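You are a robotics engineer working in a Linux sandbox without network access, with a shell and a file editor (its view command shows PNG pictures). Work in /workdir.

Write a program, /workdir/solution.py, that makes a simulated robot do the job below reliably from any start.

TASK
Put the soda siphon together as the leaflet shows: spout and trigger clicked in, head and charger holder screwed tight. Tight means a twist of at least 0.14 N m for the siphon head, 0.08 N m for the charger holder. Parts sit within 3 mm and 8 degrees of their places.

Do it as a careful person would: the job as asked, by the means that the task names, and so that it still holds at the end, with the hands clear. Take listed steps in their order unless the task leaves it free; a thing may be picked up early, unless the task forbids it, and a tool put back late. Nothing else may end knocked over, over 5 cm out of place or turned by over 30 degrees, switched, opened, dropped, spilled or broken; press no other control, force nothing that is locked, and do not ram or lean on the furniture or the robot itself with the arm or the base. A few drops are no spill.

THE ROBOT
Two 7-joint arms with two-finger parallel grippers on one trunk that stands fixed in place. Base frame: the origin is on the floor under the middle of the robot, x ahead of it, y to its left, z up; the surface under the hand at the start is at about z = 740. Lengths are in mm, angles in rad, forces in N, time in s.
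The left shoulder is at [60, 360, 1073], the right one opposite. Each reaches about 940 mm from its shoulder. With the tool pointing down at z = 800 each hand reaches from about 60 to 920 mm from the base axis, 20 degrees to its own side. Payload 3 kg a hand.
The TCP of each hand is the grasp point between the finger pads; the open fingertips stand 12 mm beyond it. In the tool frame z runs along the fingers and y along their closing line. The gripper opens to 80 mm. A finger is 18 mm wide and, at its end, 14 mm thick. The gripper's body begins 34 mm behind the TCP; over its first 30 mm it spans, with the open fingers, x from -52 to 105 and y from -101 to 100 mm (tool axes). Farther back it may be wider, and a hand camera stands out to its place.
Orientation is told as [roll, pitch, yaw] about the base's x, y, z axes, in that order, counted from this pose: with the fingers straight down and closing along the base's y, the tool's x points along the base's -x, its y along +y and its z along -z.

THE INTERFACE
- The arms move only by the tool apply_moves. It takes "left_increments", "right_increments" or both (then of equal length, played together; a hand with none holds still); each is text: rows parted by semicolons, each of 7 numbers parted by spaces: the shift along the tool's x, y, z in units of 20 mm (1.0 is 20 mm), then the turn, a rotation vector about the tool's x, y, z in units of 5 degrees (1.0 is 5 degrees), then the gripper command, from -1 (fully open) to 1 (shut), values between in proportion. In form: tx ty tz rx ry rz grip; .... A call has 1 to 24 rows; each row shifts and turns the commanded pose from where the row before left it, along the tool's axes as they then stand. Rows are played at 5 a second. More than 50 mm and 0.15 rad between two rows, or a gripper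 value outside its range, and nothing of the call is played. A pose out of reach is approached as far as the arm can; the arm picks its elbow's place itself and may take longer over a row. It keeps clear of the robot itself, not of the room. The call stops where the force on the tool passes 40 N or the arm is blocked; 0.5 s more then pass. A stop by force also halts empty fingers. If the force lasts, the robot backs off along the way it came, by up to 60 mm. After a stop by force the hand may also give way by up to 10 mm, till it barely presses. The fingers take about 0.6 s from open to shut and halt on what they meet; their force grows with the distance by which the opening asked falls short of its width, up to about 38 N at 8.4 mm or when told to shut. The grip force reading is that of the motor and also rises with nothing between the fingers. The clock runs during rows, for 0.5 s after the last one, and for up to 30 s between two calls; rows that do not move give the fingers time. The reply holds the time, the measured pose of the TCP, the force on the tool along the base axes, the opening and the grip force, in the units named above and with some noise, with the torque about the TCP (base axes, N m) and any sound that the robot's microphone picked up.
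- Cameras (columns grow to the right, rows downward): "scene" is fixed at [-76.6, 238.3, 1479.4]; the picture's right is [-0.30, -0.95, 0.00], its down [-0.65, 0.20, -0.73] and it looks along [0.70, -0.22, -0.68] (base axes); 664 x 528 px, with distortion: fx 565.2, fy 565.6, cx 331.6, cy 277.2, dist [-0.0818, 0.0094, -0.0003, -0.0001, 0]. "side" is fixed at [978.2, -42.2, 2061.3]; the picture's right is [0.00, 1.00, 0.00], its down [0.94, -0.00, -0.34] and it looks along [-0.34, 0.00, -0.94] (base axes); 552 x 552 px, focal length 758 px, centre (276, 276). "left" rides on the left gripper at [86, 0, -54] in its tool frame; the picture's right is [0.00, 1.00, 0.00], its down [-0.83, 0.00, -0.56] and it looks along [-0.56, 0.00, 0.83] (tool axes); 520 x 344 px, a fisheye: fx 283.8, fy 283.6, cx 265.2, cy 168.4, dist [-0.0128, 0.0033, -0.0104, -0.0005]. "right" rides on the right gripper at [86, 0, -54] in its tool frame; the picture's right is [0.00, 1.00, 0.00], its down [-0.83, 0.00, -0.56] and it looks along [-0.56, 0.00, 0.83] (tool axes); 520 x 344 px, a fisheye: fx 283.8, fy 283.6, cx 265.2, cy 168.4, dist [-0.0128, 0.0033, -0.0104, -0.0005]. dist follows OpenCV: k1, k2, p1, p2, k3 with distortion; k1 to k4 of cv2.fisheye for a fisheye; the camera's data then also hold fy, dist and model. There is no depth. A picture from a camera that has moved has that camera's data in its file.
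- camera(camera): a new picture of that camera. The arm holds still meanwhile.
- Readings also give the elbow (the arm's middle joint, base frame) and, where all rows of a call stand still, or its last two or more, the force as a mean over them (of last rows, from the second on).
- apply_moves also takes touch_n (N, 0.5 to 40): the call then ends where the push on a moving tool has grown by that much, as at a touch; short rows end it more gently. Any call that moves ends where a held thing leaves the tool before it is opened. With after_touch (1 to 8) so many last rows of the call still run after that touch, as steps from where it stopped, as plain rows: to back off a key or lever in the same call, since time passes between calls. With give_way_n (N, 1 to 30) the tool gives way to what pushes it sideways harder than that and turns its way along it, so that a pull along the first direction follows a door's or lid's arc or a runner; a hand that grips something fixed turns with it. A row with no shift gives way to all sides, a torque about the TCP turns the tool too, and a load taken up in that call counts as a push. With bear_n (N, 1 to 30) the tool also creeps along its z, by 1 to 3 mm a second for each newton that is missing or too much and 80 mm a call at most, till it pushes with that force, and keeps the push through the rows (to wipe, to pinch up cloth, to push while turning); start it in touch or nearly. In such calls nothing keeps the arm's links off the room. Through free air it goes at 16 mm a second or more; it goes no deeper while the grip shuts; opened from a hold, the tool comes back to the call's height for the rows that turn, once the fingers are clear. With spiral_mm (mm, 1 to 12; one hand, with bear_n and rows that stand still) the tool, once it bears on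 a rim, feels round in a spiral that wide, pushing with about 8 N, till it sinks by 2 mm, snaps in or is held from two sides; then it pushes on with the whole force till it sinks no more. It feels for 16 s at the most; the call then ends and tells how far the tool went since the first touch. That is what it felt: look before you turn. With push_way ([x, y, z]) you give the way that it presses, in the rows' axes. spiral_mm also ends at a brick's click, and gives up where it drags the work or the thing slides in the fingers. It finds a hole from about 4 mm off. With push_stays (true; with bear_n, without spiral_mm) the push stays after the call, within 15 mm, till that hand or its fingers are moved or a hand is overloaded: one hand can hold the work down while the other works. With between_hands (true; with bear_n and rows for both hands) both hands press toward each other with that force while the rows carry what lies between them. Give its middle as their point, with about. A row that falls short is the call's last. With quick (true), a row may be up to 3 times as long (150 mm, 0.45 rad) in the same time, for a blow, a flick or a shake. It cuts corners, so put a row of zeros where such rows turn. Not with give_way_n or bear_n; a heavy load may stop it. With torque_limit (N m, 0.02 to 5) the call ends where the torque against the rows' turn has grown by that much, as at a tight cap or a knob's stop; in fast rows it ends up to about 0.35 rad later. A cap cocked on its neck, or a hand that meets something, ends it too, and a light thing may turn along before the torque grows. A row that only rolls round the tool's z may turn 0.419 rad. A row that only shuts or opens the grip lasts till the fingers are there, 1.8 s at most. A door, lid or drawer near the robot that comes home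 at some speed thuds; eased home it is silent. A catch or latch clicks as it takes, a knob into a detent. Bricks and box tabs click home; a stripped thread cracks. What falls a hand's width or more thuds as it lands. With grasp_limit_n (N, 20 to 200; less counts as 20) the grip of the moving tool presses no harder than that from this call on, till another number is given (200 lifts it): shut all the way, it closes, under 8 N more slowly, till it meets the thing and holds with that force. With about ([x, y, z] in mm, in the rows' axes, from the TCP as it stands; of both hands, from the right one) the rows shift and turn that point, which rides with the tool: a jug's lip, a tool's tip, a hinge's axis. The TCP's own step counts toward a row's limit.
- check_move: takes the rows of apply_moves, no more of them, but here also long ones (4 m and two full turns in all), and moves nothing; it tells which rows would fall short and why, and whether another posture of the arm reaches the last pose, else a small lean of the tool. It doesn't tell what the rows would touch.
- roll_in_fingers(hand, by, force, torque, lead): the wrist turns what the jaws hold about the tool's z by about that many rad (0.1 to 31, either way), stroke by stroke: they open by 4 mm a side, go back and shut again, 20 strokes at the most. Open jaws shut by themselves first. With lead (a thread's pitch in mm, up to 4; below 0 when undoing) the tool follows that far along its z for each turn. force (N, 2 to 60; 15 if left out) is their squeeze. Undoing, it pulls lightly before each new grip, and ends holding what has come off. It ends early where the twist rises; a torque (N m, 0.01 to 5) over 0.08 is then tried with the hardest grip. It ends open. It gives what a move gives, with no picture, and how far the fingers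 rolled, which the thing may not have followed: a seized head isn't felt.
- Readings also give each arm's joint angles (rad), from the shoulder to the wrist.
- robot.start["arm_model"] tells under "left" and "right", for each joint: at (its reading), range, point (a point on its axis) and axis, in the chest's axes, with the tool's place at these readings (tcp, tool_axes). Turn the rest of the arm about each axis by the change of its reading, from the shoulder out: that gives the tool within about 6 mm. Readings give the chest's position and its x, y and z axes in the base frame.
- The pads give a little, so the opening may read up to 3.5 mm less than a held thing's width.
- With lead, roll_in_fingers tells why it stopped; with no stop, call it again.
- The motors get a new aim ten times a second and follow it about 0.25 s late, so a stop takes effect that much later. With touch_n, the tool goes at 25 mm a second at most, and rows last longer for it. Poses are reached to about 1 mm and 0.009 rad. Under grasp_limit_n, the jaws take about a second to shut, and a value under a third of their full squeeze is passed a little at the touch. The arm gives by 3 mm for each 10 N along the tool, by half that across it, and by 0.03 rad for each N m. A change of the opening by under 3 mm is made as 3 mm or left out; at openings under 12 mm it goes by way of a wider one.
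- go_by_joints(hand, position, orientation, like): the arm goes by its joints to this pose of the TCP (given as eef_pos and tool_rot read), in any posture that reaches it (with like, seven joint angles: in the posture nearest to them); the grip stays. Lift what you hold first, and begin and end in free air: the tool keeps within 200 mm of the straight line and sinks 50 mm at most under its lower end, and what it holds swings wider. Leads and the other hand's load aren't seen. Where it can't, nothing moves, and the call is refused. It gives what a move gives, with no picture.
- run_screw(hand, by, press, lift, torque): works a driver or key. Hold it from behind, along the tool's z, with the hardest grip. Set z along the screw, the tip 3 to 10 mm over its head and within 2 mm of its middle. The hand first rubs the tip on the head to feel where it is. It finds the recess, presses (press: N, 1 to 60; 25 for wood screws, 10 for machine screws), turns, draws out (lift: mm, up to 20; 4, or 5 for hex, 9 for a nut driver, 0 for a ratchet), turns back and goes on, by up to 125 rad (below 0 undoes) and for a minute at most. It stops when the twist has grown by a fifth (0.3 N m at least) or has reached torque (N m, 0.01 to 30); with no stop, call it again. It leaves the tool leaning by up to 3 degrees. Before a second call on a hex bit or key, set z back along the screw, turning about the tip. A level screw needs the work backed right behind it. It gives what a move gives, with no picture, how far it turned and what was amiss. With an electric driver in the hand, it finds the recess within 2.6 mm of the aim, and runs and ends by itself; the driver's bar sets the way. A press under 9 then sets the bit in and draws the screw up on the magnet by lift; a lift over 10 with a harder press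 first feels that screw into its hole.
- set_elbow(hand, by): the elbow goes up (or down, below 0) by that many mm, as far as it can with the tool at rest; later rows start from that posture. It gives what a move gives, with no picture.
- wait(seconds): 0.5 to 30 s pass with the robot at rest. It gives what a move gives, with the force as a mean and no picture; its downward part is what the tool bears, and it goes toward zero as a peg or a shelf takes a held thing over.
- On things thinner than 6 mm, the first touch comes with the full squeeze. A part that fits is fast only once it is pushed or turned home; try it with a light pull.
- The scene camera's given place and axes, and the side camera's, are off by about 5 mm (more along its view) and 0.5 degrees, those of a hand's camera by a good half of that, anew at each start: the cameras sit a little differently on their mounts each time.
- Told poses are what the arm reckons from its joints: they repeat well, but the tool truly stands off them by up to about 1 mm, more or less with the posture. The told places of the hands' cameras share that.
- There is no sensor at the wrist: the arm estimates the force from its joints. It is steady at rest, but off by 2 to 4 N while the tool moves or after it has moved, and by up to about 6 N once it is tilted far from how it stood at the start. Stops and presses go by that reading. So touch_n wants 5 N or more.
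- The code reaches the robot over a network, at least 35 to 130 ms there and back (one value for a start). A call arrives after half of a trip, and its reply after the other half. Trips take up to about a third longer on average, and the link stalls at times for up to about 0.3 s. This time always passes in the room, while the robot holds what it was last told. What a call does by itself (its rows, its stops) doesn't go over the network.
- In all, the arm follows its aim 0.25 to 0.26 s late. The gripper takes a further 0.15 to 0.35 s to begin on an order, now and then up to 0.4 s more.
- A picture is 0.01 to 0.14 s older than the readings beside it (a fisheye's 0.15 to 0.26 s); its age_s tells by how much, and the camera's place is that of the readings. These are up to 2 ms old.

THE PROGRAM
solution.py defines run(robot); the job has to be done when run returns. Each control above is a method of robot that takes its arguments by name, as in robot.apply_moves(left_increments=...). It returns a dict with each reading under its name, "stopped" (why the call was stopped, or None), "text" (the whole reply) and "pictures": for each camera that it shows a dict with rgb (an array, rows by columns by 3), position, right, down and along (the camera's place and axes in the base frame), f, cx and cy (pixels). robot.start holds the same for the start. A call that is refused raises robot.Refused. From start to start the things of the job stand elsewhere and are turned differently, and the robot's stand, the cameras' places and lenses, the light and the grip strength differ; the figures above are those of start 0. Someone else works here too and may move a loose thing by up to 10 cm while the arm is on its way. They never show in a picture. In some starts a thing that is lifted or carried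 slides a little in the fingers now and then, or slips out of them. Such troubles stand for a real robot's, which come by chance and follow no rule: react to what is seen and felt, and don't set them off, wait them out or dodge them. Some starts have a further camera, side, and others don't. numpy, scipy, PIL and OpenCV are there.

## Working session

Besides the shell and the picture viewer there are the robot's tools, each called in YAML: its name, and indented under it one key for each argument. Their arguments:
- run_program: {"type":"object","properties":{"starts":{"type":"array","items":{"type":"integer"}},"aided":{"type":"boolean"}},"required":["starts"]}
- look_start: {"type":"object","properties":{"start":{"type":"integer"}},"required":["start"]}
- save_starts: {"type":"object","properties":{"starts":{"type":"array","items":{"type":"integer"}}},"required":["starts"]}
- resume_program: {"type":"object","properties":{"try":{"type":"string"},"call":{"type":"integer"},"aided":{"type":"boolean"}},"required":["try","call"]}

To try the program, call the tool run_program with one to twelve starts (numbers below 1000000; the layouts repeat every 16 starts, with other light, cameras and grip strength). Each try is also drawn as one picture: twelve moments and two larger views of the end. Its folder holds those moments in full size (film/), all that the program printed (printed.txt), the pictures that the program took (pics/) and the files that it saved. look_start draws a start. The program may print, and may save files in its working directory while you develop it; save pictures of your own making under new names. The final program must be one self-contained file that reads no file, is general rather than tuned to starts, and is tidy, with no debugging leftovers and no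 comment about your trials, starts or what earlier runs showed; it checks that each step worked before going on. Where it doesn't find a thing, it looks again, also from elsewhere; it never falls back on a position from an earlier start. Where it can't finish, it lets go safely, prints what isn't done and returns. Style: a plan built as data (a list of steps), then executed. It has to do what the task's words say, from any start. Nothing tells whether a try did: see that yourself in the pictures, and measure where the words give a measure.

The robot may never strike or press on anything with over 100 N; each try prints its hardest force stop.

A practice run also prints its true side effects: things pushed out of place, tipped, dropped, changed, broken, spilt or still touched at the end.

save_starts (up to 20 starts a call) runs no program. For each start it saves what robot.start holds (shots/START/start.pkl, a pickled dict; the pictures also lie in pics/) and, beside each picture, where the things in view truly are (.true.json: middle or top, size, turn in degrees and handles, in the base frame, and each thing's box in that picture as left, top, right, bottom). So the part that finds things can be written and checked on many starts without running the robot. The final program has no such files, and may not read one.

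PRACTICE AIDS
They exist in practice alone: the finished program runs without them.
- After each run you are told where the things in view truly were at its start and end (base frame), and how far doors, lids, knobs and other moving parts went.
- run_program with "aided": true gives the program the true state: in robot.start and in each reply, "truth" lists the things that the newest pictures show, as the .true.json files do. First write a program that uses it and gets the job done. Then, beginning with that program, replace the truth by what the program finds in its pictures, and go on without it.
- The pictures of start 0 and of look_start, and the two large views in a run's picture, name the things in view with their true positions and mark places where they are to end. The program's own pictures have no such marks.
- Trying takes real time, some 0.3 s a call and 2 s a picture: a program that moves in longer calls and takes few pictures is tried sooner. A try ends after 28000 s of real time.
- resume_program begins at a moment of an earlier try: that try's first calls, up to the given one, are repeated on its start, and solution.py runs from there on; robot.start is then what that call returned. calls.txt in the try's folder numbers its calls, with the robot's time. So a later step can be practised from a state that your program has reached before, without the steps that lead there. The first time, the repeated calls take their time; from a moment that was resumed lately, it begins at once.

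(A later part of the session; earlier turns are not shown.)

```bash
cd /workdir && python3 build.py && python3 undef.py solution.py; head -5 runs/026_start32/calls.txt | cut -c1-300; cat tw.py tw2.py sl1.py; cat src/a_geometry.py
```

```text
undefined {}
unused []
attrs set()
long [506, 515, 560, 875, 1530, 1704, 1808]
1 2.1 s go_by_joints
2 3.0 s apply_moves
3 4.5 s go_by_joints
4 5.6 s wait
5 5.8 s camera
import sys,re
for run in sys.argv[1:]:
    T={}; out=[]; cur=None; hist=[]
    def rel(n): return T[n]-T['bottle' if n=='head' else 'head']
    for l in open(f'runs/{run}/log.txt'):
        m=re.match(r'\s+T (\w+) \[.*?\] (\S+) (\S+)',l)
        if m: T[m[1]]=float(m[2])
        elif l.startswith('===='):
            if cur: out.append(f'{cur} '+' '.join(f'{(x-r0+180)%360-180:+.0f}' for x in hist[-4:]+[rel(cur)]))
            m=re.match(r'==== screw the (\w+)',l); cur=m and m[1]; hist=[]
            if cur: r0=rel(cur)
        elif cur and 'bear_=26' in l: pend=1
        elif cur and re.match(r'\d+ t',l) and globals().get('pend'): hist.append(rel(cur)); pend=0
    print(run,' | '.join(out))
import sys,re,glob
for d in sorted(sum([glob.glob('runs/'+p+'*') for p in sys.argv[1:]],[])):
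    out=[]
    for l in open(d+'/log.txt'):
        m=re.match(r'\d+ t\d+ ap(\d+) bear_=(\d+)( torqu)?.* F \[(.*?)\] Mz (\S+)',l)
        if l.startswith('==== screw'): out.append('\n   '+l.split()[3]); on=True
        elif l.startswith('===='): on=False
        elif m and on and int(m[2])>15: out.append(('' if m[3] else 'i')+m[5]+('!' if 'STOP' in l else ''))
    print(d[5:],' '.join(out))
import sys,re,glob
import numpy as np
np.set_printoptions(precision=0,suppress=True)
for d in sorted(sum([glob.glob('runs/'+p+'_*') for p in sys.argv[1:]],[])):
    try: lines=open(d+'/log.txt').read().split('\n')
    except: continue
    last={}
    for i,l in enumerate(lines):
        m=re.match(r'(\d+) t\d+ (\w+) .*?\b([lr]) \[(.*?)\]',l)
        if m and not m[2].startswith('wa'): last[m[3]]=(m[1],m[2],np.array(m[4].split(),float))
        m=re.match(r'!! (\w+) the (\w+) slipped out of the (\w)',l)
        if m:
            n=m[2]; end=None; pick=''; c=last[m[3]]
            for k in lines[i:i+400]:
                mm=re.match(r'\s+= spot \[(.*?)\]',k)
                if mm: end=np.array(mm[1].split(),float); 
                if k.startswith('> take') or k.startswith('>> take'): break
            for k in lines[:i][::-1]:
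                if '= plan_pick' in k or '= any_pick' in k: pick=re.search(r'w[\d.]+',k)[0]; break
            print(d[5:],c[0],c[1],m[1],n,pick,c[2],end,None if end is None else round(np.hypot(*(end-c[2])[:2])))
"""Puts the soda siphon together with two arms and their hand cameras."""

import copy
import itertools
from dataclasses import dataclass, field, replace
from functools import cache, cached_property

import cv2
import numpy as np
from numpy.linalg import inv as inverse
from scipy import ndimage
from scipy.spatial import ConvexHull
from scipy.spatial.transform import Rotation

# ---------------------------------------------------------------- geometry
# A pose is a 4 x 4 matrix; lengths are in mm.

X, Y, Z = np.eye(3)
HANDS = ("left", "right")
OTHER = {"left": "right", "right": "left"}
TOOL_DOWN = np.diag([-1.0, 1.0, -1.0])


class Trouble(Exception):
    """A step did not work; it may be tried again."""


class Refusal(Trouble):
    """The robot would not take a call, and nothing moved."""


class Missing(Trouble):
    """A search of the whole table did not turn a thing up."""


def norm(v):
    return np.sqrt(np.einsum("...k,...k->...", v, v))


def unit(v):
    v = np.asarray(v, float)
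    return v / np.maximum(norm(v), 1e-12)[..., None]


def pose(position=(0, 0, 0), axes=np.eye(3)):
    out = np.eye(4)
    out[:3, :3], out[:3, 3] = axes, position
    return out


def shift(x=0.0, y=0.0, z=0.0):
    return pose((x, y, z))


def turn(axis, degrees):
    return pose(axes=Rotation.from_rotvec(unit(axis) * np.radians(degrees)).as_matrix())


def nudge(six):
    """The pose of a shift and a rotation vector."""
    return pose(six[:3], Rotation.from_rotvec(six[3:]).as_matrix())


def raised(frames, height):
    frames = np.array(frames)
    frames[..., 2, 3] += height
    return frames


def carry(frame, points):
    return np.asarray(points, float) @ frame[:3, :3].T + frame[:3, 3]


def axes_zy(z, y):
    z = unit(z)
    y = unit(y - z * np.dot(y, z))
    return np.column_stack([np.cross(y, z), y, z])


def heading(degrees):
    return np.array([np.cos(np.radians(degrees)), np.sin(np.radians(degrees)), 0.0])


def bearing(v):
    return np.degrees(np.arctan2(v[1], v[0]))


def rotation_between(a, b):
    """The rotation vector that takes pose a to pose b, in a's axes."""
    return Rotation.from_matrix(a[:3, :3].T @ b[:3, :3]).as_rotvec()


def between(a, b, step, angle):
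    """Evenly spaced poses from a (left out) to b."""
    spin, way = rotation_between(a, b), b[:3, 3] - a[:3, 3]
    count = int(max(1, np.ceil(norm(way) / step), np.ceil(norm(spin) / angle)))
    return [pose(a[:3, 3] + way * s, a[:3, :3] @ Rotation.from_rotvec(spin * s).as_matrix())
            for s in np.arange(1, count + 1) / count]


def lattice(low, high, step):
    lines = [np.linspace(a, b, int(np.ceil((b - a) / step)) + 1) for a, b in zip(low, high)]
    return np.stack(np.meshgrid(*lines, indexing="ij"), -1).reshape(-1, len(lines))


def depth_among(others, points):
    """How far some points lie inside the outline of others, seen from above."""
    sides = ConvexHull(others[:, :2]).equations
    return -(points[..., :2] @ sides[:, :2].T + sides[:, 2]).max(-1)


@dataclass
class Solid:
    """A box, or a cylinder along z, about the origin of its frame."""
    frame: np.ndarray
    half: tuple
    round: bool = False

    def distance(self, points):
        x, y, z = np.abs(np.tensordot(self.frame[:3, :3], points - self.frame[:3, 3], (0, -1)))
        across = [np.hypot(x, y) - self.half[0]] if self.round else [x - self.half[0], y - self.half[1]]
        over = np.array(across + [z - self.half[2]])
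        return np.sqrt(np.sum(np.maximum(over, 0) ** 2, 0)) + np.minimum(over.max(0), 0)

    def hides(self, points, eye, shrink=0.5):
        """Whether it stands between each point and the eye."""
        start = (points - self.frame[:3, 3]) @ self.frame[:3, :3]
        way = (eye - points) @ self.frame[:3, :3]
        way = np.where(np.abs(way) < 1e-9, 1e-9, way)
        half = np.maximum(np.array(self.half) - shrink, 0.01)
        a, b = (-half - start) / way, (half - start) / way
        enter, leave = np.minimum(a, b).max(1), np.maximum(a, b).min(1)
        if self.round:
            square = np.sum(way[:, :2] ** 2, 1)
            middle = -np.sum(start[:, :2] * way[:, :2], 1) / square
            spread = np.sqrt(np.maximum(middle ** 2 - (np.sum(start[:, :2] ** 2, 1) - half[0] ** 2) / square, 0))
            enter, leave = np.maximum(enter, middle - spread), np.minimum(leave, middle + spread)
        return (leave > np.maximum(enter, 0)) & (enter < 1)

    def moved(self, frame):
        return Solid(frame @ self.frame, self.half, self.round)

    def grown(self, margin):
        return Solid(self.frame, tuple(np.add(self.half, margin)), self.round)

    def balls(self, radius):
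        """Balls (x, y, z, r) that fill it."""
        radius = min(radius, *self.half)
        inner = np.array(self.half) - radius
        points = lattice(-inner, inner, radius * 1.3)
        if self.round:
            points[:, :2] *= (inner[0] / np.maximum(norm(points[:, :2]), max(inner[0], 1e-9)))[:, None]
        return np.column_stack([carry(self.frame, points), np.full(len(points), radius)])


def box(low, high, frame=np.eye(4)):
    low, high = np.array(low, float), np.array(high, float)
    return Solid(frame @ pose((low + high) / 2), tuple((high - low) / 2))


def cylinder(radius, bottom, top, frame=np.eye(4)):
    return Solid(frame @ shift(z=(bottom + top) / 2), (radius, radius, (top - bottom) / 2), True)
```

```bash
cd /workdir && cat src/e_vision.py src/f_finder.py
```

```text
# ---------------------------------------------------------------- pictures

def sample(image, pixels):
    pixels = np.asarray(pixels, np.float32)
    flat = pixels.reshape(-1, 2)
    width = 1024
    padded = np.pad(flat, ((0, -len(flat) % width + width), (0, 0))).reshape(-1, width, 2)
    values = cv2.remap(image, padded, None, cv2.INTER_LINEAR, borderMode=cv2.BORDER_REPLICATE)
    return values.reshape(-1, *image.shape[2:])[:len(flat)].reshape(pixels.shape[:-1] + image.shape[2:])


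class View:
    """One picture of a hand's fisheye camera."""

    def __init__(self, picture, hand, tool, opening, mount=CAMERA_MOUNT):
        self.picture, self.hand, self.tool, self.opening = picture, hand, tool, opening
        self.rgb = picture["rgb"]
        self.focal = np.array([picture["f"], picture.get("fy", picture["f"])])
        self.centre = np.array([picture["cx"], picture["cy"]])
        self.lens = np.r_[np.asarray(picture["dist"])[::-1], 1.0]
        self.frame = tool @ mount

    def recalibrated(self, mount, offset):
        return View(self.picture, self.hand, pose(offset) @ self.tool, self.opening, mount)

    @property
    def eye(self):
        return self.frame[:3, 3]

    def project(self, points):
        local = (points - self.eye) @ self.frame[:3, :3]
        angle = np.minimum(np.arctan2(norm(local[..., :2]), local[..., 2]), 1.3)
        return self.centre + self.focal * unit(local[..., :2]) * (angle * np.polyval(self.lens, angle ** 2))[..., None]

    def rays(self, pixels):
        """Directions in the camera's own axes."""
        flat = (pixels - self.centre) / self.focal
        angle = bent = norm(flat)
        for _ in range(8):
            angle = bent / np.polyval(self.lens, angle ** 2)
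        return np.concatenate([unit(flat) * np.sin(angle)[..., None], np.cos(angle)[..., None]], -1)

    @cached_property
    def smooth(self):
        return cv2.GaussianBlur(self.rgb.astype(np.float32), (0, 0), 0.6)

    @cached_property
    def free(self):
        """Where the picture shows something other than the hand itself."""
        height, width = self.rgb.shape[:2]
        pixels = np.dstack(np.meshgrid(np.arange(width), np.arange(height)))
        mask = (norm((pixels - self.centre) / self.focal) < 1.02).astype(np.uint8)
        mask[:3] = mask[-3:] = mask[:, :3] = mask[:, -3:] = 0
        for solid in finger_solids(self.opening) + HAND_BODY[:1]:
            corners = carry(self.tool @ solid.frame, lattice(-np.array(solid.half), solid.half, 8))
            cv2.fillConvexPoly(mask, cv2.convexHull(np.round(self.project(corners)).astype(np.int32)), 0)
        return cv2.erode(mask, np.ones((5, 5), np.uint8)).astype(np.float32)

    @cached_property
    def grain(self):
        """The edges' strength from 0 to 1, as a vector at twice the angle of their normal."""
        logs = np.log(self.smooth + 20)
        dx, dy = (cv2.Sobel(logs, cv2.CV_32F, k, 1 - k) / 8 for k in (1, 0))
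        field = np.dstack([np.sum(dx * dx - dy * dy, 2), np.sum(2 * dx * dy, 2)])
        return field / (norm(field)[..., None] + 0.05 ** 2) * self.free[..., None]

    @cached_property
    def looks(self):
        """For each pixel: redness, yellowness, brightness against the picture's, and edges round it."""
        red, green, blue = np.log(self.smooth + 8).transpose(2, 0, 1)
        return np.dstack([red - green, green - blue, red - np.percentile(red, 75).astype(np.float32),
                          cv2.GaussianBlur(norm(self.grain), (0, 0), 2.0)])

    def shows(self, points, blockers=()):
        seen = sample(self.free, self.project(points)) > 0.99
        for solid in blockers:
            if solid.distance(self.eye) > 10:
                seen &= ~solid.hides(points, self.eye)
        return seen

    def outline(self, shape, place, blockers=()):
        """The shape's edges in this picture: points in the shape's frame, pixels, normals, weights."""
        points, along, outer = shape.edges(carry(inverse(place), self.eye))
        world = carry(place, points)
        pixels = self.project(world)
        run = self.project(carry(place, points + 0.1 * along)) - pixels
        scale = norm(run) * 10 * norm(world - self.eye) / self.focal[0]
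        seen = self.shows(world, blockers) & (scale > 0.25)
        weights = np.minimum(scale, 1) * np.where(outer, 1.0, 0.6)
        return points[seen], pixels[seen], unit(run[seen, ::-1] * [1, -1]), weights[seen]

    def contrast(self, pixels, normals, offsets):
        """How sharply the colour changes across each edge, at offsets along its normal, from 0 to 1."""
        lines = pixels[:, None] + normals[:, None] * offsets[:, None]
        side = np.stack([normals[:, 1], -normals[:, 0]], 1)[:, None]
        ahead, behind = (sum(sample(self.smooth, lines + 0.7 * way * normals[:, None] + k * side) for k in (-1, 1)) / 2
                         for way in (1, -1))
        return norm(ahead - behind) / (norm(ahead + behind) / 2 + 60)


# ---------------------------------------------------------------- fitting a shape to pictures

@dataclass
class Fit:
    place: np.ndarray
    score: float


def best_of(fits):
    return max(fits, key=lambda found: found.score, default=Fit(np.eye(4), 0.0))


def nearest_edges(view, pixels, normals, reach):
    """For each edge point, the offset to the best edge close by, and how good that edge is."""
    offsets = np.arange(-np.ceil(2 * reach) - 1, np.ceil(2 * reach) + 1.1, 0.5)
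    strength = view.contrast(pixels, normals, offsets)
    before, middle, after = strength[:, :-2], strength[:, 1:-1], strength[:, 2:]
    peaks = offsets[1:-1] + 0.25 * (after - before) / np.maximum(2 * middle - before - after, 1e-9)
    merit = np.where((middle >= before) & (middle > after), middle ** 2 / (middle ** 2 + 0.06 ** 2), 0)
    peaks = np.where(merit > 0, peaks, 0)
    best = (merit * middle ** 0.3 * np.exp(-0.5 * (peaks / reach) ** 2)).argmax(1)
    rows = np.arange(len(best))
    return peaks[rows, best], merit[rows, best]


def fit(shape, start, views, spread, reach=4.0, blockers=(), pivot=None):
    """Moves a shape until its edges lie on those of the pictures.

    spread says how far it may shift (mm) and turn (degrees), along the base's axes or those of pivot.
    """
    pivot = pose(carry(start, shape.middle)) if pivot is None else pivot
    scale = np.array(spread, float) * np.r_[np.ones(3), np.radians(np.ones(3))]
    rest = inverse(pivot) @ start

    def placed(amounts):
        return pivot @ nudge(amounts * scale) @ rest

    amounts, score = np.zeros(6), 0.0
    for width in np.r_[np.geomspace(max(reach, 1.0), 1.0, 5), 1.0, 1.0]:
        place = placed(amounts)
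        tried = np.array([placed(amounts + 0.01 * axis) for axis in np.eye(6)])
        rows = []
        for view in views:
            points, pixels, normals, weights = view.outline(shape, place, blockers)
            if len(points) > 5:
                moved = view.project(points @ tried[:, :3, :3].transpose(0, 2, 1) + tried[:, None, :3, 3])
                slopes = np.sum((moved - pixels) * normals, -1).T / 0.01
                rows.append((slopes, *nearest_edges(view, pixels, normals, width), weights))
        if not rows:
            return Fit(start, 0.0)
        slopes, offsets, merit, weights = (np.concatenate(column) for column in zip(*rows))
        score = float(np.sum(weights * merit * np.exp(-0.5 * offsets ** 2)) / weights.sum())
        step = np.zeros(6)
        for _ in range(4):
            trust = weights * merit / (1 + ((offsets - slopes @ step) / (0.8 * width)) ** 2) ** 2 / width ** 2
            step = np.linalg.solve((slopes.T * trust) @ slopes + np.eye(6), (slopes.T * trust) @ offsets - amounts)
        amounts = amounts + step
    return Fit(placed(amounts), score)


# ---------------------------------------------------------------- calibration of the hand cameras

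def match_views(views):
    """Pairs of rays that show the same spot: the two views' numbers, the two rays and their accuracy."""
    finder = cv2.SIFT_create(nfeatures=900, contrastThreshold=0.02)
    found = []
    for view in views:
        spots, marks = finder.detectAndCompute(cv2.cvtColor(view.rgb, cv2.COLOR_RGB2GRAY), view.free.astype(np.uint8))
        if len(spots) < 8:
            found.append(None)
            continue
        found.append((view.rays(np.array([spot.pt for spot in spots]) - 0.25),
                      np.sqrt(marks / marks.sum(1, keepdims=True)), np.array([spot.size for spot in spots])))
    pairs = []
    for i, j in itertools.combinations([k for k, item in enumerate(found) if item], 2):
        base = views[j].eye - views[i].eye
        if not 40 < norm(base) < 450:
            continue
        (rays_i, marks_i, size_i), (rays_j, marks_j, size_j) = found[i], found[j]
        planes = unit(np.cross(base, rays_i @ views[i].frame[:3, :3].T))
        alike = np.where(np.abs(planes @ views[j].frame[:3, :3] @ rays_j.T) < 0.08, marks_i @ marks_j.T, 0)
        best = alike.argmax(1)
        second, first = np.sqrt(np.maximum(2 - 2 * np.sort(alike, 1)[:, -2:], 0)).T
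        keep = np.flatnonzero((first < 0.75 * second) & (first < 0.49) & (alike.argmax(0)[best] == np.arange(len(best))))
        accuracy = (0.25 + 0.02 * (size_i[keep] + size_j[best[keep]])) / views[i].focal[0]
        pairs.append((np.full(len(keep), i), np.full(len(keep), j), rays_i[keep], rays_j[best[keep]], accuracy))
    if not pairs:
        raise Trouble("the pictures have nothing in common")
    return [np.concatenate(column) for column in zip(*pairs)]


def calibrate(views):
    """Finds how each camera sits on its hand and how far the two arms' readings disagree.

    Also gives the spots in space that the pictures agree on.
    """
    first, second, rays_a, rays_b, accuracy = match_views(views)
    side = np.array([HANDS.index(view.hand) for view in views])
    told = np.array([view.tool @ CAMERA_MOUNT for view in views])
    mount_spread = np.array([4, 4, 4, 0.008, 0.008, 0.008])
    view_spread = np.array([0.15, 0.15, 0.15, 0.0003, 0.0003, 0.0003])

    def mounts(values):
        return np.array([nudge(six * mount_spread) for six in values[:12].reshape(2, 6)])

    def sight_lines(values):
        frames, own = told @ mounts(values)[side], values[15:].reshape(-1, 6) * view_spread
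        eyes = frames[:, :3, 3] + np.outer(side - 0.5, values[12:15]) + own[:, :3]
        axes = Rotation.from_rotvec(own[:, 3:]).as_matrix() @ frames[:, :3, :3]
        return (eyes[first], np.einsum("nab,nb->na", axes[first], rays_a),
                eyes[second], np.einsum("nab,nb->na", axes[second], rays_b))

    def misses(values):
        eye_a, a, eye_b, b = sight_lines(values)
        base = unit(eye_b - eye_a)
        across_a, across_b = np.cross(base, a), np.cross(base, b)
        return np.sum(across_a * b, 1) / np.hypot(norm(across_a), norm(across_b)) / accuracy

    values = np.zeros(15 + 6 * len(views))
    for index, width in enumerate((20, 8, 4, 2, 1.5, 1.5, 1.5, 1.5)):
        miss = misses(values)
        if index in (0, 3):
            slopes = np.column_stack([(misses(values + 1e-3 * axis) - miss) / 1e-3 for axis in np.eye(len(values))])
        weighted = slopes.T / (1 + (miss / width) ** 2) ** 2 / 3
        values -= np.linalg.solve(weighted @ slopes + np.eye(len(values)), weighted @ miss + values)
    eye_a, a, eye_b, b = sight_lines(values)
    normal = np.cross(a, b)
    depth = np.sum(np.cross(eye_b - eye_a, b) * normal, 1) / np.maximum(norm(normal) ** 2, 1e-9)
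    good = (np.abs(misses(values)) < 2) & (norm(normal) > 0.2) & (depth > 80)
    return (dict(zip(HANDS, CAMERA_MOUNT @ mounts(values))), dict(zip(HANDS, np.outer((-0.5, 0.5), values[12:15]))),
            (eye_a + depth[:, None] * a)[good])


# ---------------------------------------------------------------- finding things in pictures

FOUND = 0.36
NEAREST, FARTHEST = 150.0, 1020.0


def paint(name, looks):
    """How much some pixels look like the thing, from 0 to 1."""
    low, high = np.array(PAINTS[name], np.float32).T
    return np.prod(np.clip(0.5 + np.minimum(looks - low, high - looks) / np.float32(PAINT_BLUR), 0, 1), -1)


def judged(name, found, views, blockers):
    """A fit, marked down where the colour inside its outline is not the thing's."""
    points = carry(found.place, SHAPES[name].balls[:, :3])
    looks = np.concatenate([sample(view.looks, view.project(points[view.shows(points, blockers)])) for view in views])
    agreement = paint(name, looks).mean() if len(looks) else 0.0
    return Fit(found.place, found.score * min(1.0, 0.4 + 2 * agreement))


def likely_spots(name, rest, views, middle, radius):
    """The places round a middle where the pictures agree on the thing's colour, best first."""
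    shape, step = SHAPES[name], 4.0
    line = np.arange(-radius, radius + step, step)
    spots = (middle + np.dstack([*np.meshgrid(line, line), np.zeros((len(line),) * 2)])).astype(np.float32)
    top = carry(rest, shape.points)[:, 2].max()
    total = np.zeros(spots.shape[:2] + (2,)) + [0, 1]
    for view in views:
        image = np.dstack([paint(name, view.looks) * view.free, view.free])
        for height in (0.5 * top, 0.85 * top):
            total += sample(image, view.project(spots + np.float32(height * Z)))
    agreed, width = total[..., 0] / total[..., 1], max(np.median(shape.size) / 4, 6) / step
    agreed = ndimage.gaussian_filter(agreed, 0.7 * width) - 0.8 * ndimage.gaussian_filter(agreed, 2.5 * width)
    peaks = (agreed == ndimage.maximum_filter(agreed, int(4 * max(width, 3)) + 1)) & (agreed > 0.15 * agreed.max())
    return spots[peaks][np.argsort(-agreed[peaks])].astype(float)


def nearest_views(views, point, blockers, count=8):
    showing = [view for view in views if view.shows(point[None], blockers)[0]]
    return sorted(showing, key=lambda view: norm(view.eye - point))[:count]


def slide(shape, starts, views, shifts, step, blockers):
    """Each start, shifted to where its outline matches the pictures best; the best of them first."""
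    marks, totals = np.zeros((len(starts), len(shifts))), np.full(len(starts), 1.0)
    for view in views:
        blur = 0.35 * step * view.focal[0] / norm(view.eye - starts[0][:3, 3])
        grain = cv2.GaussianBlur(view.grain, (0, 0), blur)
        for index, start in enumerate(starts):
            outline = view.outline(shape, start, blockers)
            points, pixels, normals, weights = (column[::max(1, len(column) // 60)] for column in outline)
            slopes = view.project(carry(start, points)[:, None] + np.eye(3)) - pixels[:, None]
            wanted = np.column_stack([normals[:, 0] ** 2 - normals[:, 1] ** 2, 2 * normals[:, 0] * normals[:, 1]])
            marks[index] += np.einsum("psk,pk->s", sample(grain, pixels[:, None] + shifts @ slopes),
                                      wanted * weights[:, None])
            totals[index] += weights.sum()
    return [pose(shifts[marks[k].argmax()]) @ starts[k] for k in np.argsort(-marks.max(1) / totals)]


def track(shape, starts, shifts, views, spread, blockers, pivot=None):
    """Fits a shape where it was, at the first start, unless another start or a shift of it fits clearly better."""
    still = fit(shape, starts[0], views, spread, 4.0, blockers, pivot)
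    moved = best_of(fit(shape, start, views, spread, 3.0, blockers, pivot)
                    for start in slide(shape, starts, views, shifts, 2.0, blockers)[:2])
    return moved if moved.score > still.score + 0.03 else still


def spins_unseen(name, place):
    return name in ROUND and abs(place[2, 2]) > 0.9


def freedom(name, place, scene):
    """How far a loose thing may be off a guess: on the block, or off the table, it may be raised or lean."""
    spin = 0 if spins_unseen(name, place) else 6
    if scene.on_block(name, place) or carry(place, SHAPES[name].points)[:, 2].min() > scene.table + 5:
        return 3, 3, 4, 6, 6, spin
    return 3, 3, 0.3, 0, 0, spin


def examine(name, rests, spot, views, scene):
    """The best fit of a thing near a spot."""
    shape, blockers = SHAPES[name], scene.blockers(name)
    views = nearest_views(views, spot + carry(rests[0], shape.middle), blockers)
    if len(views) < 2:
        return best_of([])
    radius = 10 + 0.4 * np.ptp(carry(rests[0], shape.points)[:, :2], axis=0).max()
    step = max(3.0, radius / 11)
    starts = [pose(spot) @ turn(Z, yaw) @ rest for rest in rests
              for yaw in ([0] if spins_unseen(name, rest) else range(0, 360, 15))]
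    shifts = lattice((-radius, -radius, 0), (radius, radius, 0), step)
    if any(scene.on_block(name, start) for start in starts):
        shifts = np.vstack([shifts, shifts + PLATE_TOP * Z])
    fits = (fit(shape, start, views, freedom(name, start, scene), 4.0, blockers)
            for start in slide(shape, starts, views[:5], shifts, step, blockers)[:4])
    found = best_of(found for found in fits if scene.may_be_at(name, found.place))
    if found.score > 0:
        found = fit(shape, found.place, views, freedom(name, found.place, scene), 3.0, blockers)
    return judged(name, found, views, blockers)


def find(name, ups, views, scene, middle, radius):
    """The best fit of a thing that lies with one of some sides up, within a radius of a middle."""
    rests = [SHAPES[name].resting(up) for up in ups]
    spots = likely_spots(name, rests[0], views, np.r_[middle[:2], scene.table], radius)
    spots = [spot for spot in spots
             if NEAREST < spot[0] < FARTHEST and scene.has_room(name, np.r_[spot + 12 * Z, 3][None], ["block"])]
    return best_of(examine(name, rests, spot, views, scene) for spot in spots[:4 if name == "bottle" else 7])


def find_leaflet(spots, table):
    """Solids for the leaning leaflet and for the unseen room behind it."""
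    spots = spots[spots[:, 2] > table + 15]
    if len(spots) < 50:
        return []
    corners = spots[np.random.default_rng(0).integers(len(spots), size=(400, 3))]
    normals = unit(np.cross(corners[:, 1] - corners[:, 0], corners[:, 2] - corners[:, 0]))
    near = np.abs(normals @ spots.T - np.sum(normals * corners[:, 0], 1)[:, None]) < 3
    sheet = spots[near[(near.sum(1) * (np.abs(np.abs(normals[:, 2]) - 0.5) < 0.35)).argmax()]]
    if len(sheet) < 50:
        return []
    middle = sheet.mean(0)
    normal = np.linalg.svd(sheet - middle, full_matrices=False)[2][2]
    axes = axes_zy(normal * np.sign(normal[2]), Z)
    foot = middle - axes[:, 1] * (middle[2] - table) / axes[2, 1]
    ends = np.percentile((sheet - foot) @ axes[:, 0], (0.5, 99.5))
    far = norm(foot[:2] + np.outer(ends, axes[:2, 0])).argmax()
    low, high = ends + np.where(np.arange(2) == far, 300, 32) * (-1, 1)
    depth, height = LEAFLET_LENGTH * norm(axes[:2, 1]), LEAFLET_LENGTH * axes[2, 1]
    level = pose(foot, axes_zy(Z, axes[:, 1]))
    return [box((low, 0, -60), (high, LEAFLET_LENGTH, 1), pose(foot, axes)),
            box((low, depth, 0), (high, 1000, height), level),
            box((low - 200, depth + 60, 0), (high + 200, 1000, height), level)]
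```

```bash
cd /workdir && for n in 506 515 560 875 1530 1704 1808; do sed -n "${n}p" solution.py; done; python3 tw2.py 024 026; cat src/c_arm.py src/b_shapes.py
```

```text
                              rod(wrist - 200 * forearm, bulge - 90 * forearm, 50), rod(bulge - 90 * forearm, bulge, 50)]),
            step[:, :3, :3] += np.sin(angle)[:, None, None] * cross + (1 - np.cos(angle))[:, None, None] * (cross @ cross)
        roll = np.arctan2(np.sum(targets[:, :3, 0] * have[:, :3, 1], -1), np.sum(targets[:, :3, 0] * have[:, :3, 0], -1))
        keep = np.flatnonzero((first < 0.75 * second) & (first < 0.49) & (alike.argmax(0)[best] == np.arange(len(best))))
        found = track(shape, starts, lattice((-6, -6, -2), (6, 6, 14), 2), views, (2, 2, 3, 4, 4, 3 * (name not in ROUND)),
            for route in self.pilot.routes(hand, np.stack([tools @ shift(z=-HOVER), tools], 1), rider(width + CLEARANCE),
            if gap_to(ball_solids(giving), taking) > 20 and gap_to(self.scene.solids(), np.vstack([giving, taking])) > 20:
024_start32 
   head i-0.06 i-0.1 0.23 0.33 -0.07 -0.02 i-0.3 i-0.37 0.05 0.1 -0.13 -0.06
024_start34 
   head i0.19 i0.21 0.49 0.25 0.49 0.61 
   holder i0.15 i0.14 0.48 0.45 0.62 0.44
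024_start35 
   head i0.03 i0.04 0.55 0.5 0.32 i0.21 i0.25 0.42 0.49 0.47 0.49 
   holder i0.21 i0.21 0.52 0.43 0.38 0.18 0.33 0.59
024_start36 
   head i0.05 i0.04 0.35 0.39 0.37 0.36 
   holder i0.08 i0.06 0.5 0.46 0.39 0.45
024_start38 
   head i-0.05 i-0.08 0.22 0.29 0.36 0.24 
   holder i0.13 i0.13 0.18 0.39 0.36 i-0.1 i-0.04 0.11 0.39 0.48 0.66
024_start44 
   head i-0.07 i-0.07 0.38 0.38 i-0.03 i-0.07 0.09 0.22 0.23 0.33 
   holder i0.0 i0.0 0.06 i0.05 i0.06 0.24 0.37 0.3 0.32
024_start45 
024_start47 
026_start32 
   holder i-0.17 i-0.16 0.23 0.1 0.31 -0.07


# ---------------------------------------------------------------- the arms' shape and reach

FINGERTIP = 12.0
WRIST_BACK, WRIST_ASIDE = 207.0, 88.0
EASY_STRETCH, FULL_STRETCH = 700.0, 718.0
HAND_BODY = [box((-22, -103, -116), (22, 103, -35)), box((-53, -19, -92), (-20, 19, -50)),
             box((68, -17, -90), (108, 17, -50)), box((20, -12, -108), (75, 12, -70)),
             cylinder(34, -120, -92)]
HAND_BALLS = np.vstack([solid.balls(11) for solid in HAND_BODY])
FINGER = [box((-9, 0, -9), (9, 14, FINGERTIP)), box((-10, 6, -22), (10, 21, -9)), box((-11, 12, -37), (11, 27, -20))]
FINGER_BALLS = np.vstack([solid.balls(radius) for solid, radius in zip(FINGER, (2.5, 4, 5))])


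def finger_solids(opening):
    return [solid.moved(turn(Z, side) @ shift(y=opening / 2)) for side in (0, 180) for solid in FINGER]


def finger_balls(opening):
    one = FINGER_BALLS + [0, opening / 2, 0, 0]
    return np.vstack([one, one * [1, -1, 1, 1]])


def carry_balls(frames, balls):
    """Balls riding on each of several frames."""
    frames = np.asarray(frames)
    centres = balls[:, :3] @ frames[:, :3, :3].transpose(0, 2, 1) + frames[:, None, :3, 3]
    return np.concatenate([centres, np.broadcast_to(balls[:, 3:], centres.shape[:2] + (1,))], -1)


class Arm:
    """Kinematics of one arm, for many postures at once."""

    def __init__(self, model, chest):
        self.at = np.array(model["at"])
        self.low, self.high = np.array(model["range"]).T
        self.points = carry(chest, model["point"])
        self.axes = unit(np.array(model["axis"]) @ chest[:3, :3].T)
        tool_axes = np.array(model["tool_axes"]).T
        self.tool = chest @ pose(model["tcp"], axes_zy(tool_axes[:, 2], tool_axes[:, 1]))
        self.shoulder = self.points[0]
        self.cross = np.array([np.cross(axis, np.eye(3)).T for axis in self.axes])
        self.link_balls = self.shape()
        self.foot = cylinder(140, -400, 140, pose(self.shoulder))

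    def shape(self):
        """Balls round the links, by the joint that carries them."""
        def rod(a, b, radius):
            count = int(norm(b - a) // 45) + 2
            return np.column_stack([np.linspace(a, b, count), np.full(count, radius)])

        point, axis = self.points, self.axes
        forearm = axis[4] * np.sign(np.dot(axis[4], point[4] - point[3]))
        wrist, back = point[4], -self.tool[:3, 2]
        flange = self.tool[:3, 3] + 160 * back
        outward = np.sign(self.shoulder[1])
        bulge = wrist - 80 * outward * axis[5] * np.sign(axis[5, 1])
        return {2: np.vstack([rod((point[1] + point[2]) / 2, point[2], 68),
                              rod(point[3] - 55 * axis[3], point[3] + 55 * axis[3], 64)]),
                4: np.vstack([rod(wrist - 384 * forearm, wrist - 200 * forearm, 60),
                              rod(wrist - 200 * forearm, bulge - 90 * forearm, 50), rod(bulge - 90 * forearm, bulge, 50)]),
                5: np.vstack([rod(wrist, flange + 47 * back, 56), rod(flange, flange + 90 * back, 48)]),
                6: np.r_[carry(self.tool, (0, 58 * outward, -140)), 32][None]}

    def chain(self, joints):
        """How each link has moved from the model's posture."""
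        moved, links = np.tile(np.eye(4), (len(joints), 1, 1)), []
        for angle, cross, point in zip((joints - self.at).T, self.cross, self.points):
            step = np.tile(np.eye(4), (len(joints), 1, 1))
            step[:, :3, :3] += np.sin(angle)[:, None, None] * cross + (1 - np.cos(angle))[:, None, None] * (cross @ cross)
            step[:, :3, 3] = point - step[:, :3, :3] @ point
            moved = moved @ step
            links.append(moved)
        return links

    def tools(self, joints):
        return self.chain(np.atleast_2d(joints))[-1] @ self.tool

    def balls(self, joints):
        links = self.chain(np.atleast_2d(joints))
        return np.concatenate([carry_balls(links[j], balls) for j, balls in self.link_balls.items()], 1)

    def margin(self, joints):
        """How far the postures are from the joints' ends and from a stretched elbow, in rad."""
        room = np.minimum(joints - self.low, self.high - joints)
        room[..., 3] = np.minimum(room[..., 3], joints[..., 3] - 0.52)
        return room.min(-1)

    def stretch(self, tools):
        """About how far the wrist is from the shoulder at each pose of the tool."""
        way = tools[:, :3, 3] - WRIST_BACK * tools[:, :3, 2] - self.shoulder
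        along = np.sum(way * tools[:, :3, 2], 1)
        return np.hypot(along, norm(way - along[:, None] * tools[:, :3, 2]) - WRIST_ASIDE)

    def within_reach(self, tools):
        """The poses, drawn level toward the shoulder as far as need be."""
        tools = np.array(tools)
        for _ in range(4):
            back = unit((self.shoulder - tools[:, :3, 3]) * [1, 1, 0])
            tools[:, :3, 3] += back * np.maximum(self.stretch(tools) - EASY_STRETCH, 0)[:, None]
        return tools

    def roll_room(self, joints):
        """How many degrees the tool can roll back and on."""
        rooms = np.degrees([joints[6] - self.low[6], self.high[6] - joints[6]]) - 12
        return rooms if np.dot(self.axes[6], self.tool[:3, 2]) > 0 else rooms[::-1]

    def elbow_up(self, targets):
        """A rough posture for each target, with the elbow up."""
        joints = np.tile([0.0, 0.3, 0.0, 1.6, 0.0, 1.3, 0.0], (len(targets), 1))
        way = targets[:, :3, 3] - WRIST_BACK * targets[:, :3, 2] - self.shoulder
        joints[:, 0] = np.arctan2(way[:, 1], way[:, 0]) * np.sign(self.axes[0, 2])
        links = self.chain(joints)
        have = links[6] @ self.tool
        roll = np.arctan2(np.sum(targets[:, :3, 0] * have[:, :3, 1], -1), np.sum(targets[:, :3, 0] * have[:, :3, 0], -1))
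        middle = (self.low[6] + self.high[6]) / 2
        roll *= np.sign(np.dot(self.axes[6], self.tool[:3, 2]))
        joints[:, 6] = (roll - middle + np.pi) % (2 * np.pi) - np.pi + middle
        return np.clip(joints, self.low + 0.05, self.high - 0.05)

    def solve(self, targets, seeds=None, rounds=40):
        """Postures for the targets, and which of them are reached."""
        targets = np.asarray(targets)
        joints = self.elbow_up(targets) if seeds is None else np.array(np.broadcast_to(seeds, (len(targets), 7)))
        low, high = self.low + 0.03, self.high - 0.03
        low[3] = 0.5
        for index in range(rounds + 1):
            links = np.stack(self.chain(joints), 1)
            have = links[:, 6] @ self.tool
            spin = Rotation.from_matrix(targets[:, :3, :3] @ have[:, :3, :3].transpose(0, 2, 1)).as_rotvec()
            error = np.hstack([(targets[:, :3, 3] - have[:, :3, 3]) / 300, spin])
            if index == rounds or (index > 5 and np.abs(error).max() < 1e-4):
                break
            axes = np.einsum("njab,jb->nja", links[:, :, :3, :3], self.axes)
            points = np.einsum("njab,jb->nja", links[:, :, :3, :3], self.points) + links[:, :, :3, 3]
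            jacobian = np.concatenate([np.cross(axes, have[:, None, :3, 3] - points) / 300, axes], 2)
            solver = jacobian @ np.linalg.inv(jacobian.transpose(0, 2, 1) @ jacobian + 2e-3 * np.eye(6))
            wish = np.maximum(low + 0.3 - joints, 0) - np.maximum(joints - high + 0.3, 0)
            wish[:, 2] -= 0.3 * joints[:, 2]
            wish *= seeds is None and index < rounds - 12
            step = wish + np.einsum("njk,nk->nj", solver, error - np.einsum("njk,nj->nk", jacobian, wish))
            joints = np.clip(joints + step / np.maximum(1, np.abs(step).max(1, keepdims=True) / 0.35), low, high)
        return joints, (norm(error[:, :3]) < 1 / 300) & (norm(error[:, 3:]) < 0.005)


# ---------------------------------------------------------------- shapes and the edges that they show

def spaced(length, spacing):
    count = max(1, int(round(length / spacing)))
    return (np.arange(count) + 0.5) / count


class Shape:
    """A rigid body of blocks and turned pieces."""

    def __init__(self, spacing=2.0):
        self.spacing = spacing
        self.hull = []
        self.core = []
        self.creases = np.zeros((0, 4, 3))
        self.flanks = np.zeros((0, 9))

    def crease(self, frame, points, *directions):
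        """Adds edge points, with the edge's direction and the normals of the faces on both sides."""
        rows = [carry(frame, points)] + [np.broadcast_to(d, np.shape(points)) @ frame[:3, :3].T for d in directions]
        self.creases = np.concatenate([self.creases, np.stack(rows, 1)])

    def block(self, low, high, frame=np.eye(4), solid=True):
        corners, axes = np.array([low, high], float), np.eye(3)
        for along, i, j in itertools.product(range(3), (0, 1), (0, 1)):
            length = high[along] - low[along]
            u, v = (along + 1) % 3, (along + 2) % 3
            if length > 0 and all(k or high[w] > low[w] for k, w in ((i, u), (j, v))):
                points = (np.outer(low[along] + length * spaced(length, self.spacing), axes[along])
                          + corners[i, u] * axes[u] + corners[j, v] * axes[v])
                faces = (axes[u] * (2 * i - 1), axes[v] * (2 * j - 1)) if solid else (Z, Z)
                self.crease(frame, points, axes[along], *faces)
        if solid:
            self.hull.append(box(low, high, frame))
            self.core.append(self.hull[-1])
        return self

    def slot(self, middle, size):
        """The rim of a square hole in a top face."""
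        half = np.array([size[0], size[1], 0]) / 2
        return self.block(middle - half, middle + half, solid=False)

    def ring(self, radius, z, frame=np.eye(4), faces=((0, 1), (0, 1))):
        angles = 2 * np.pi * spaced(2 * np.pi * radius, self.spacing)
        out = np.column_stack([np.cos(angles), np.sin(angles), 0 * angles])
        self.crease(frame, radius * out + z * Z, np.cross(Z, out), *[r * out + up * Z for r, up in faces])
        return self

    def turned(self, profile, frame=np.eye(4)):
        """A piece turned about z; its profile (radius, z) runs round the outside from bottom to top."""
        profile = np.array(profile, float)
        normals = unit(np.diff(profile, axis=0)[:, ::-1] * [1, -1])
        for corner, before, after in zip(profile[1:], normals, normals[1:]):
            self.ring(*corner, frame, (before, after))
        for a, b, normal in zip(profile, profile[1:], normals):
            if b[1] > a[1]:
                self.hull.append(cylinder(max(a[0], b[0]), a[1], b[1], frame))
                self.core.append(cylinder(min(a[0], b[0]), a[1], b[1], frame))
                rows = [np.r_[carry(frame, z * Z), frame[:3, 2], r, normal]
                        for r, z in a + np.outer(spaced(norm(b - a), self.spacing), b - a)]
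                self.flanks = np.vstack([self.flanks, rows])
        return self

    def hollowed(self, radius, depth):
        """Lets its top piece be looked into."""
        piece = self.core.pop()
        outer, top = piece.half[0], piece.frame[2, 3] + piece.half[2]
        self.core.append(cylinder(outer, top - 2 * piece.half[2], top - depth))
        self.core += [box((radius, -0.32 * outer, top - depth - 1), (outer - 1, 0.32 * outer, top), turn(Z, angle))
                      for angle in range(0, 360, 36)]
        return self

    def edges(self, eye):
        """The edges seen from a point in the shape's frame: points, directions, and which are outlines."""
        points, along, one, other = self.creases.transpose(1, 0, 2)
        sight = unit(eye - points)
        facing = np.stack([np.sum(one * sight, 1), np.sum(other * sight, 1)])
        agree = np.sum(one * other, 1)
        outline = (facing.max(0) > 0) & (facing.min(0) <= 0)
        seen = outline | ((facing.min(0) > 0.15) & ((agree < 0.8) | (agree > 0.9999)))
        found = [(points[seen], along[seen], outline[seen])]
        centre, axis, (radius, out, up) = self.flanks[:, :3], self.flanks[:, 3:6], self.flanks[:, 6:].T
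        height = np.sum((eye - centre) * axis, 1)
        flat = eye - centre - height[:, None] * axis
        cosine = (radius - up * height / out) / np.maximum(norm(flat), 1e-6)
        seen = np.abs(cosine) < 0.98
        for side in (-1, 1):
            sine = side * np.sqrt(np.maximum(1 - cosine ** 2, 0))
            spoke = cosine[:, None] * unit(flat) + sine[:, None] * np.cross(axis, unit(flat))
            found.append(((centre + radius[:, None] * spoke)[seen], (out[:, None] * axis - up[:, None] * spoke)[seen],
                          seen[seen]))
        points, along, outline = (np.concatenate(column) for column in zip(*found))
        seen = np.ones(len(points), bool)
        for solid in self.core:
            seen &= ~solid.hides(points, eye)
        return points[seen], along[seen], outline[seen]

    @cached_property
    def balls(self):
        return np.vstack([solid.balls(8) for solid in self.hull])

    @cached_property
    def points(self):
        return self.creases[:, 0]

    @cached_property
    def middle(self):
        return (self.points.min(0) + self.points.max(0)) / 2

    @cached_property
    def size(self):
        return np.ptp(self.points, axis=0)

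    def resting(self, up):
        """Its pose on the plane z = 0 with the given side up and its middle over the origin."""
        axes = axes_zy(up, Y if abs(up[1]) < 0.8 else X).T
        return pose(np.r_[-(axes @ self.middle)[:2], -(self.points @ axes[2]).min()], axes)
```

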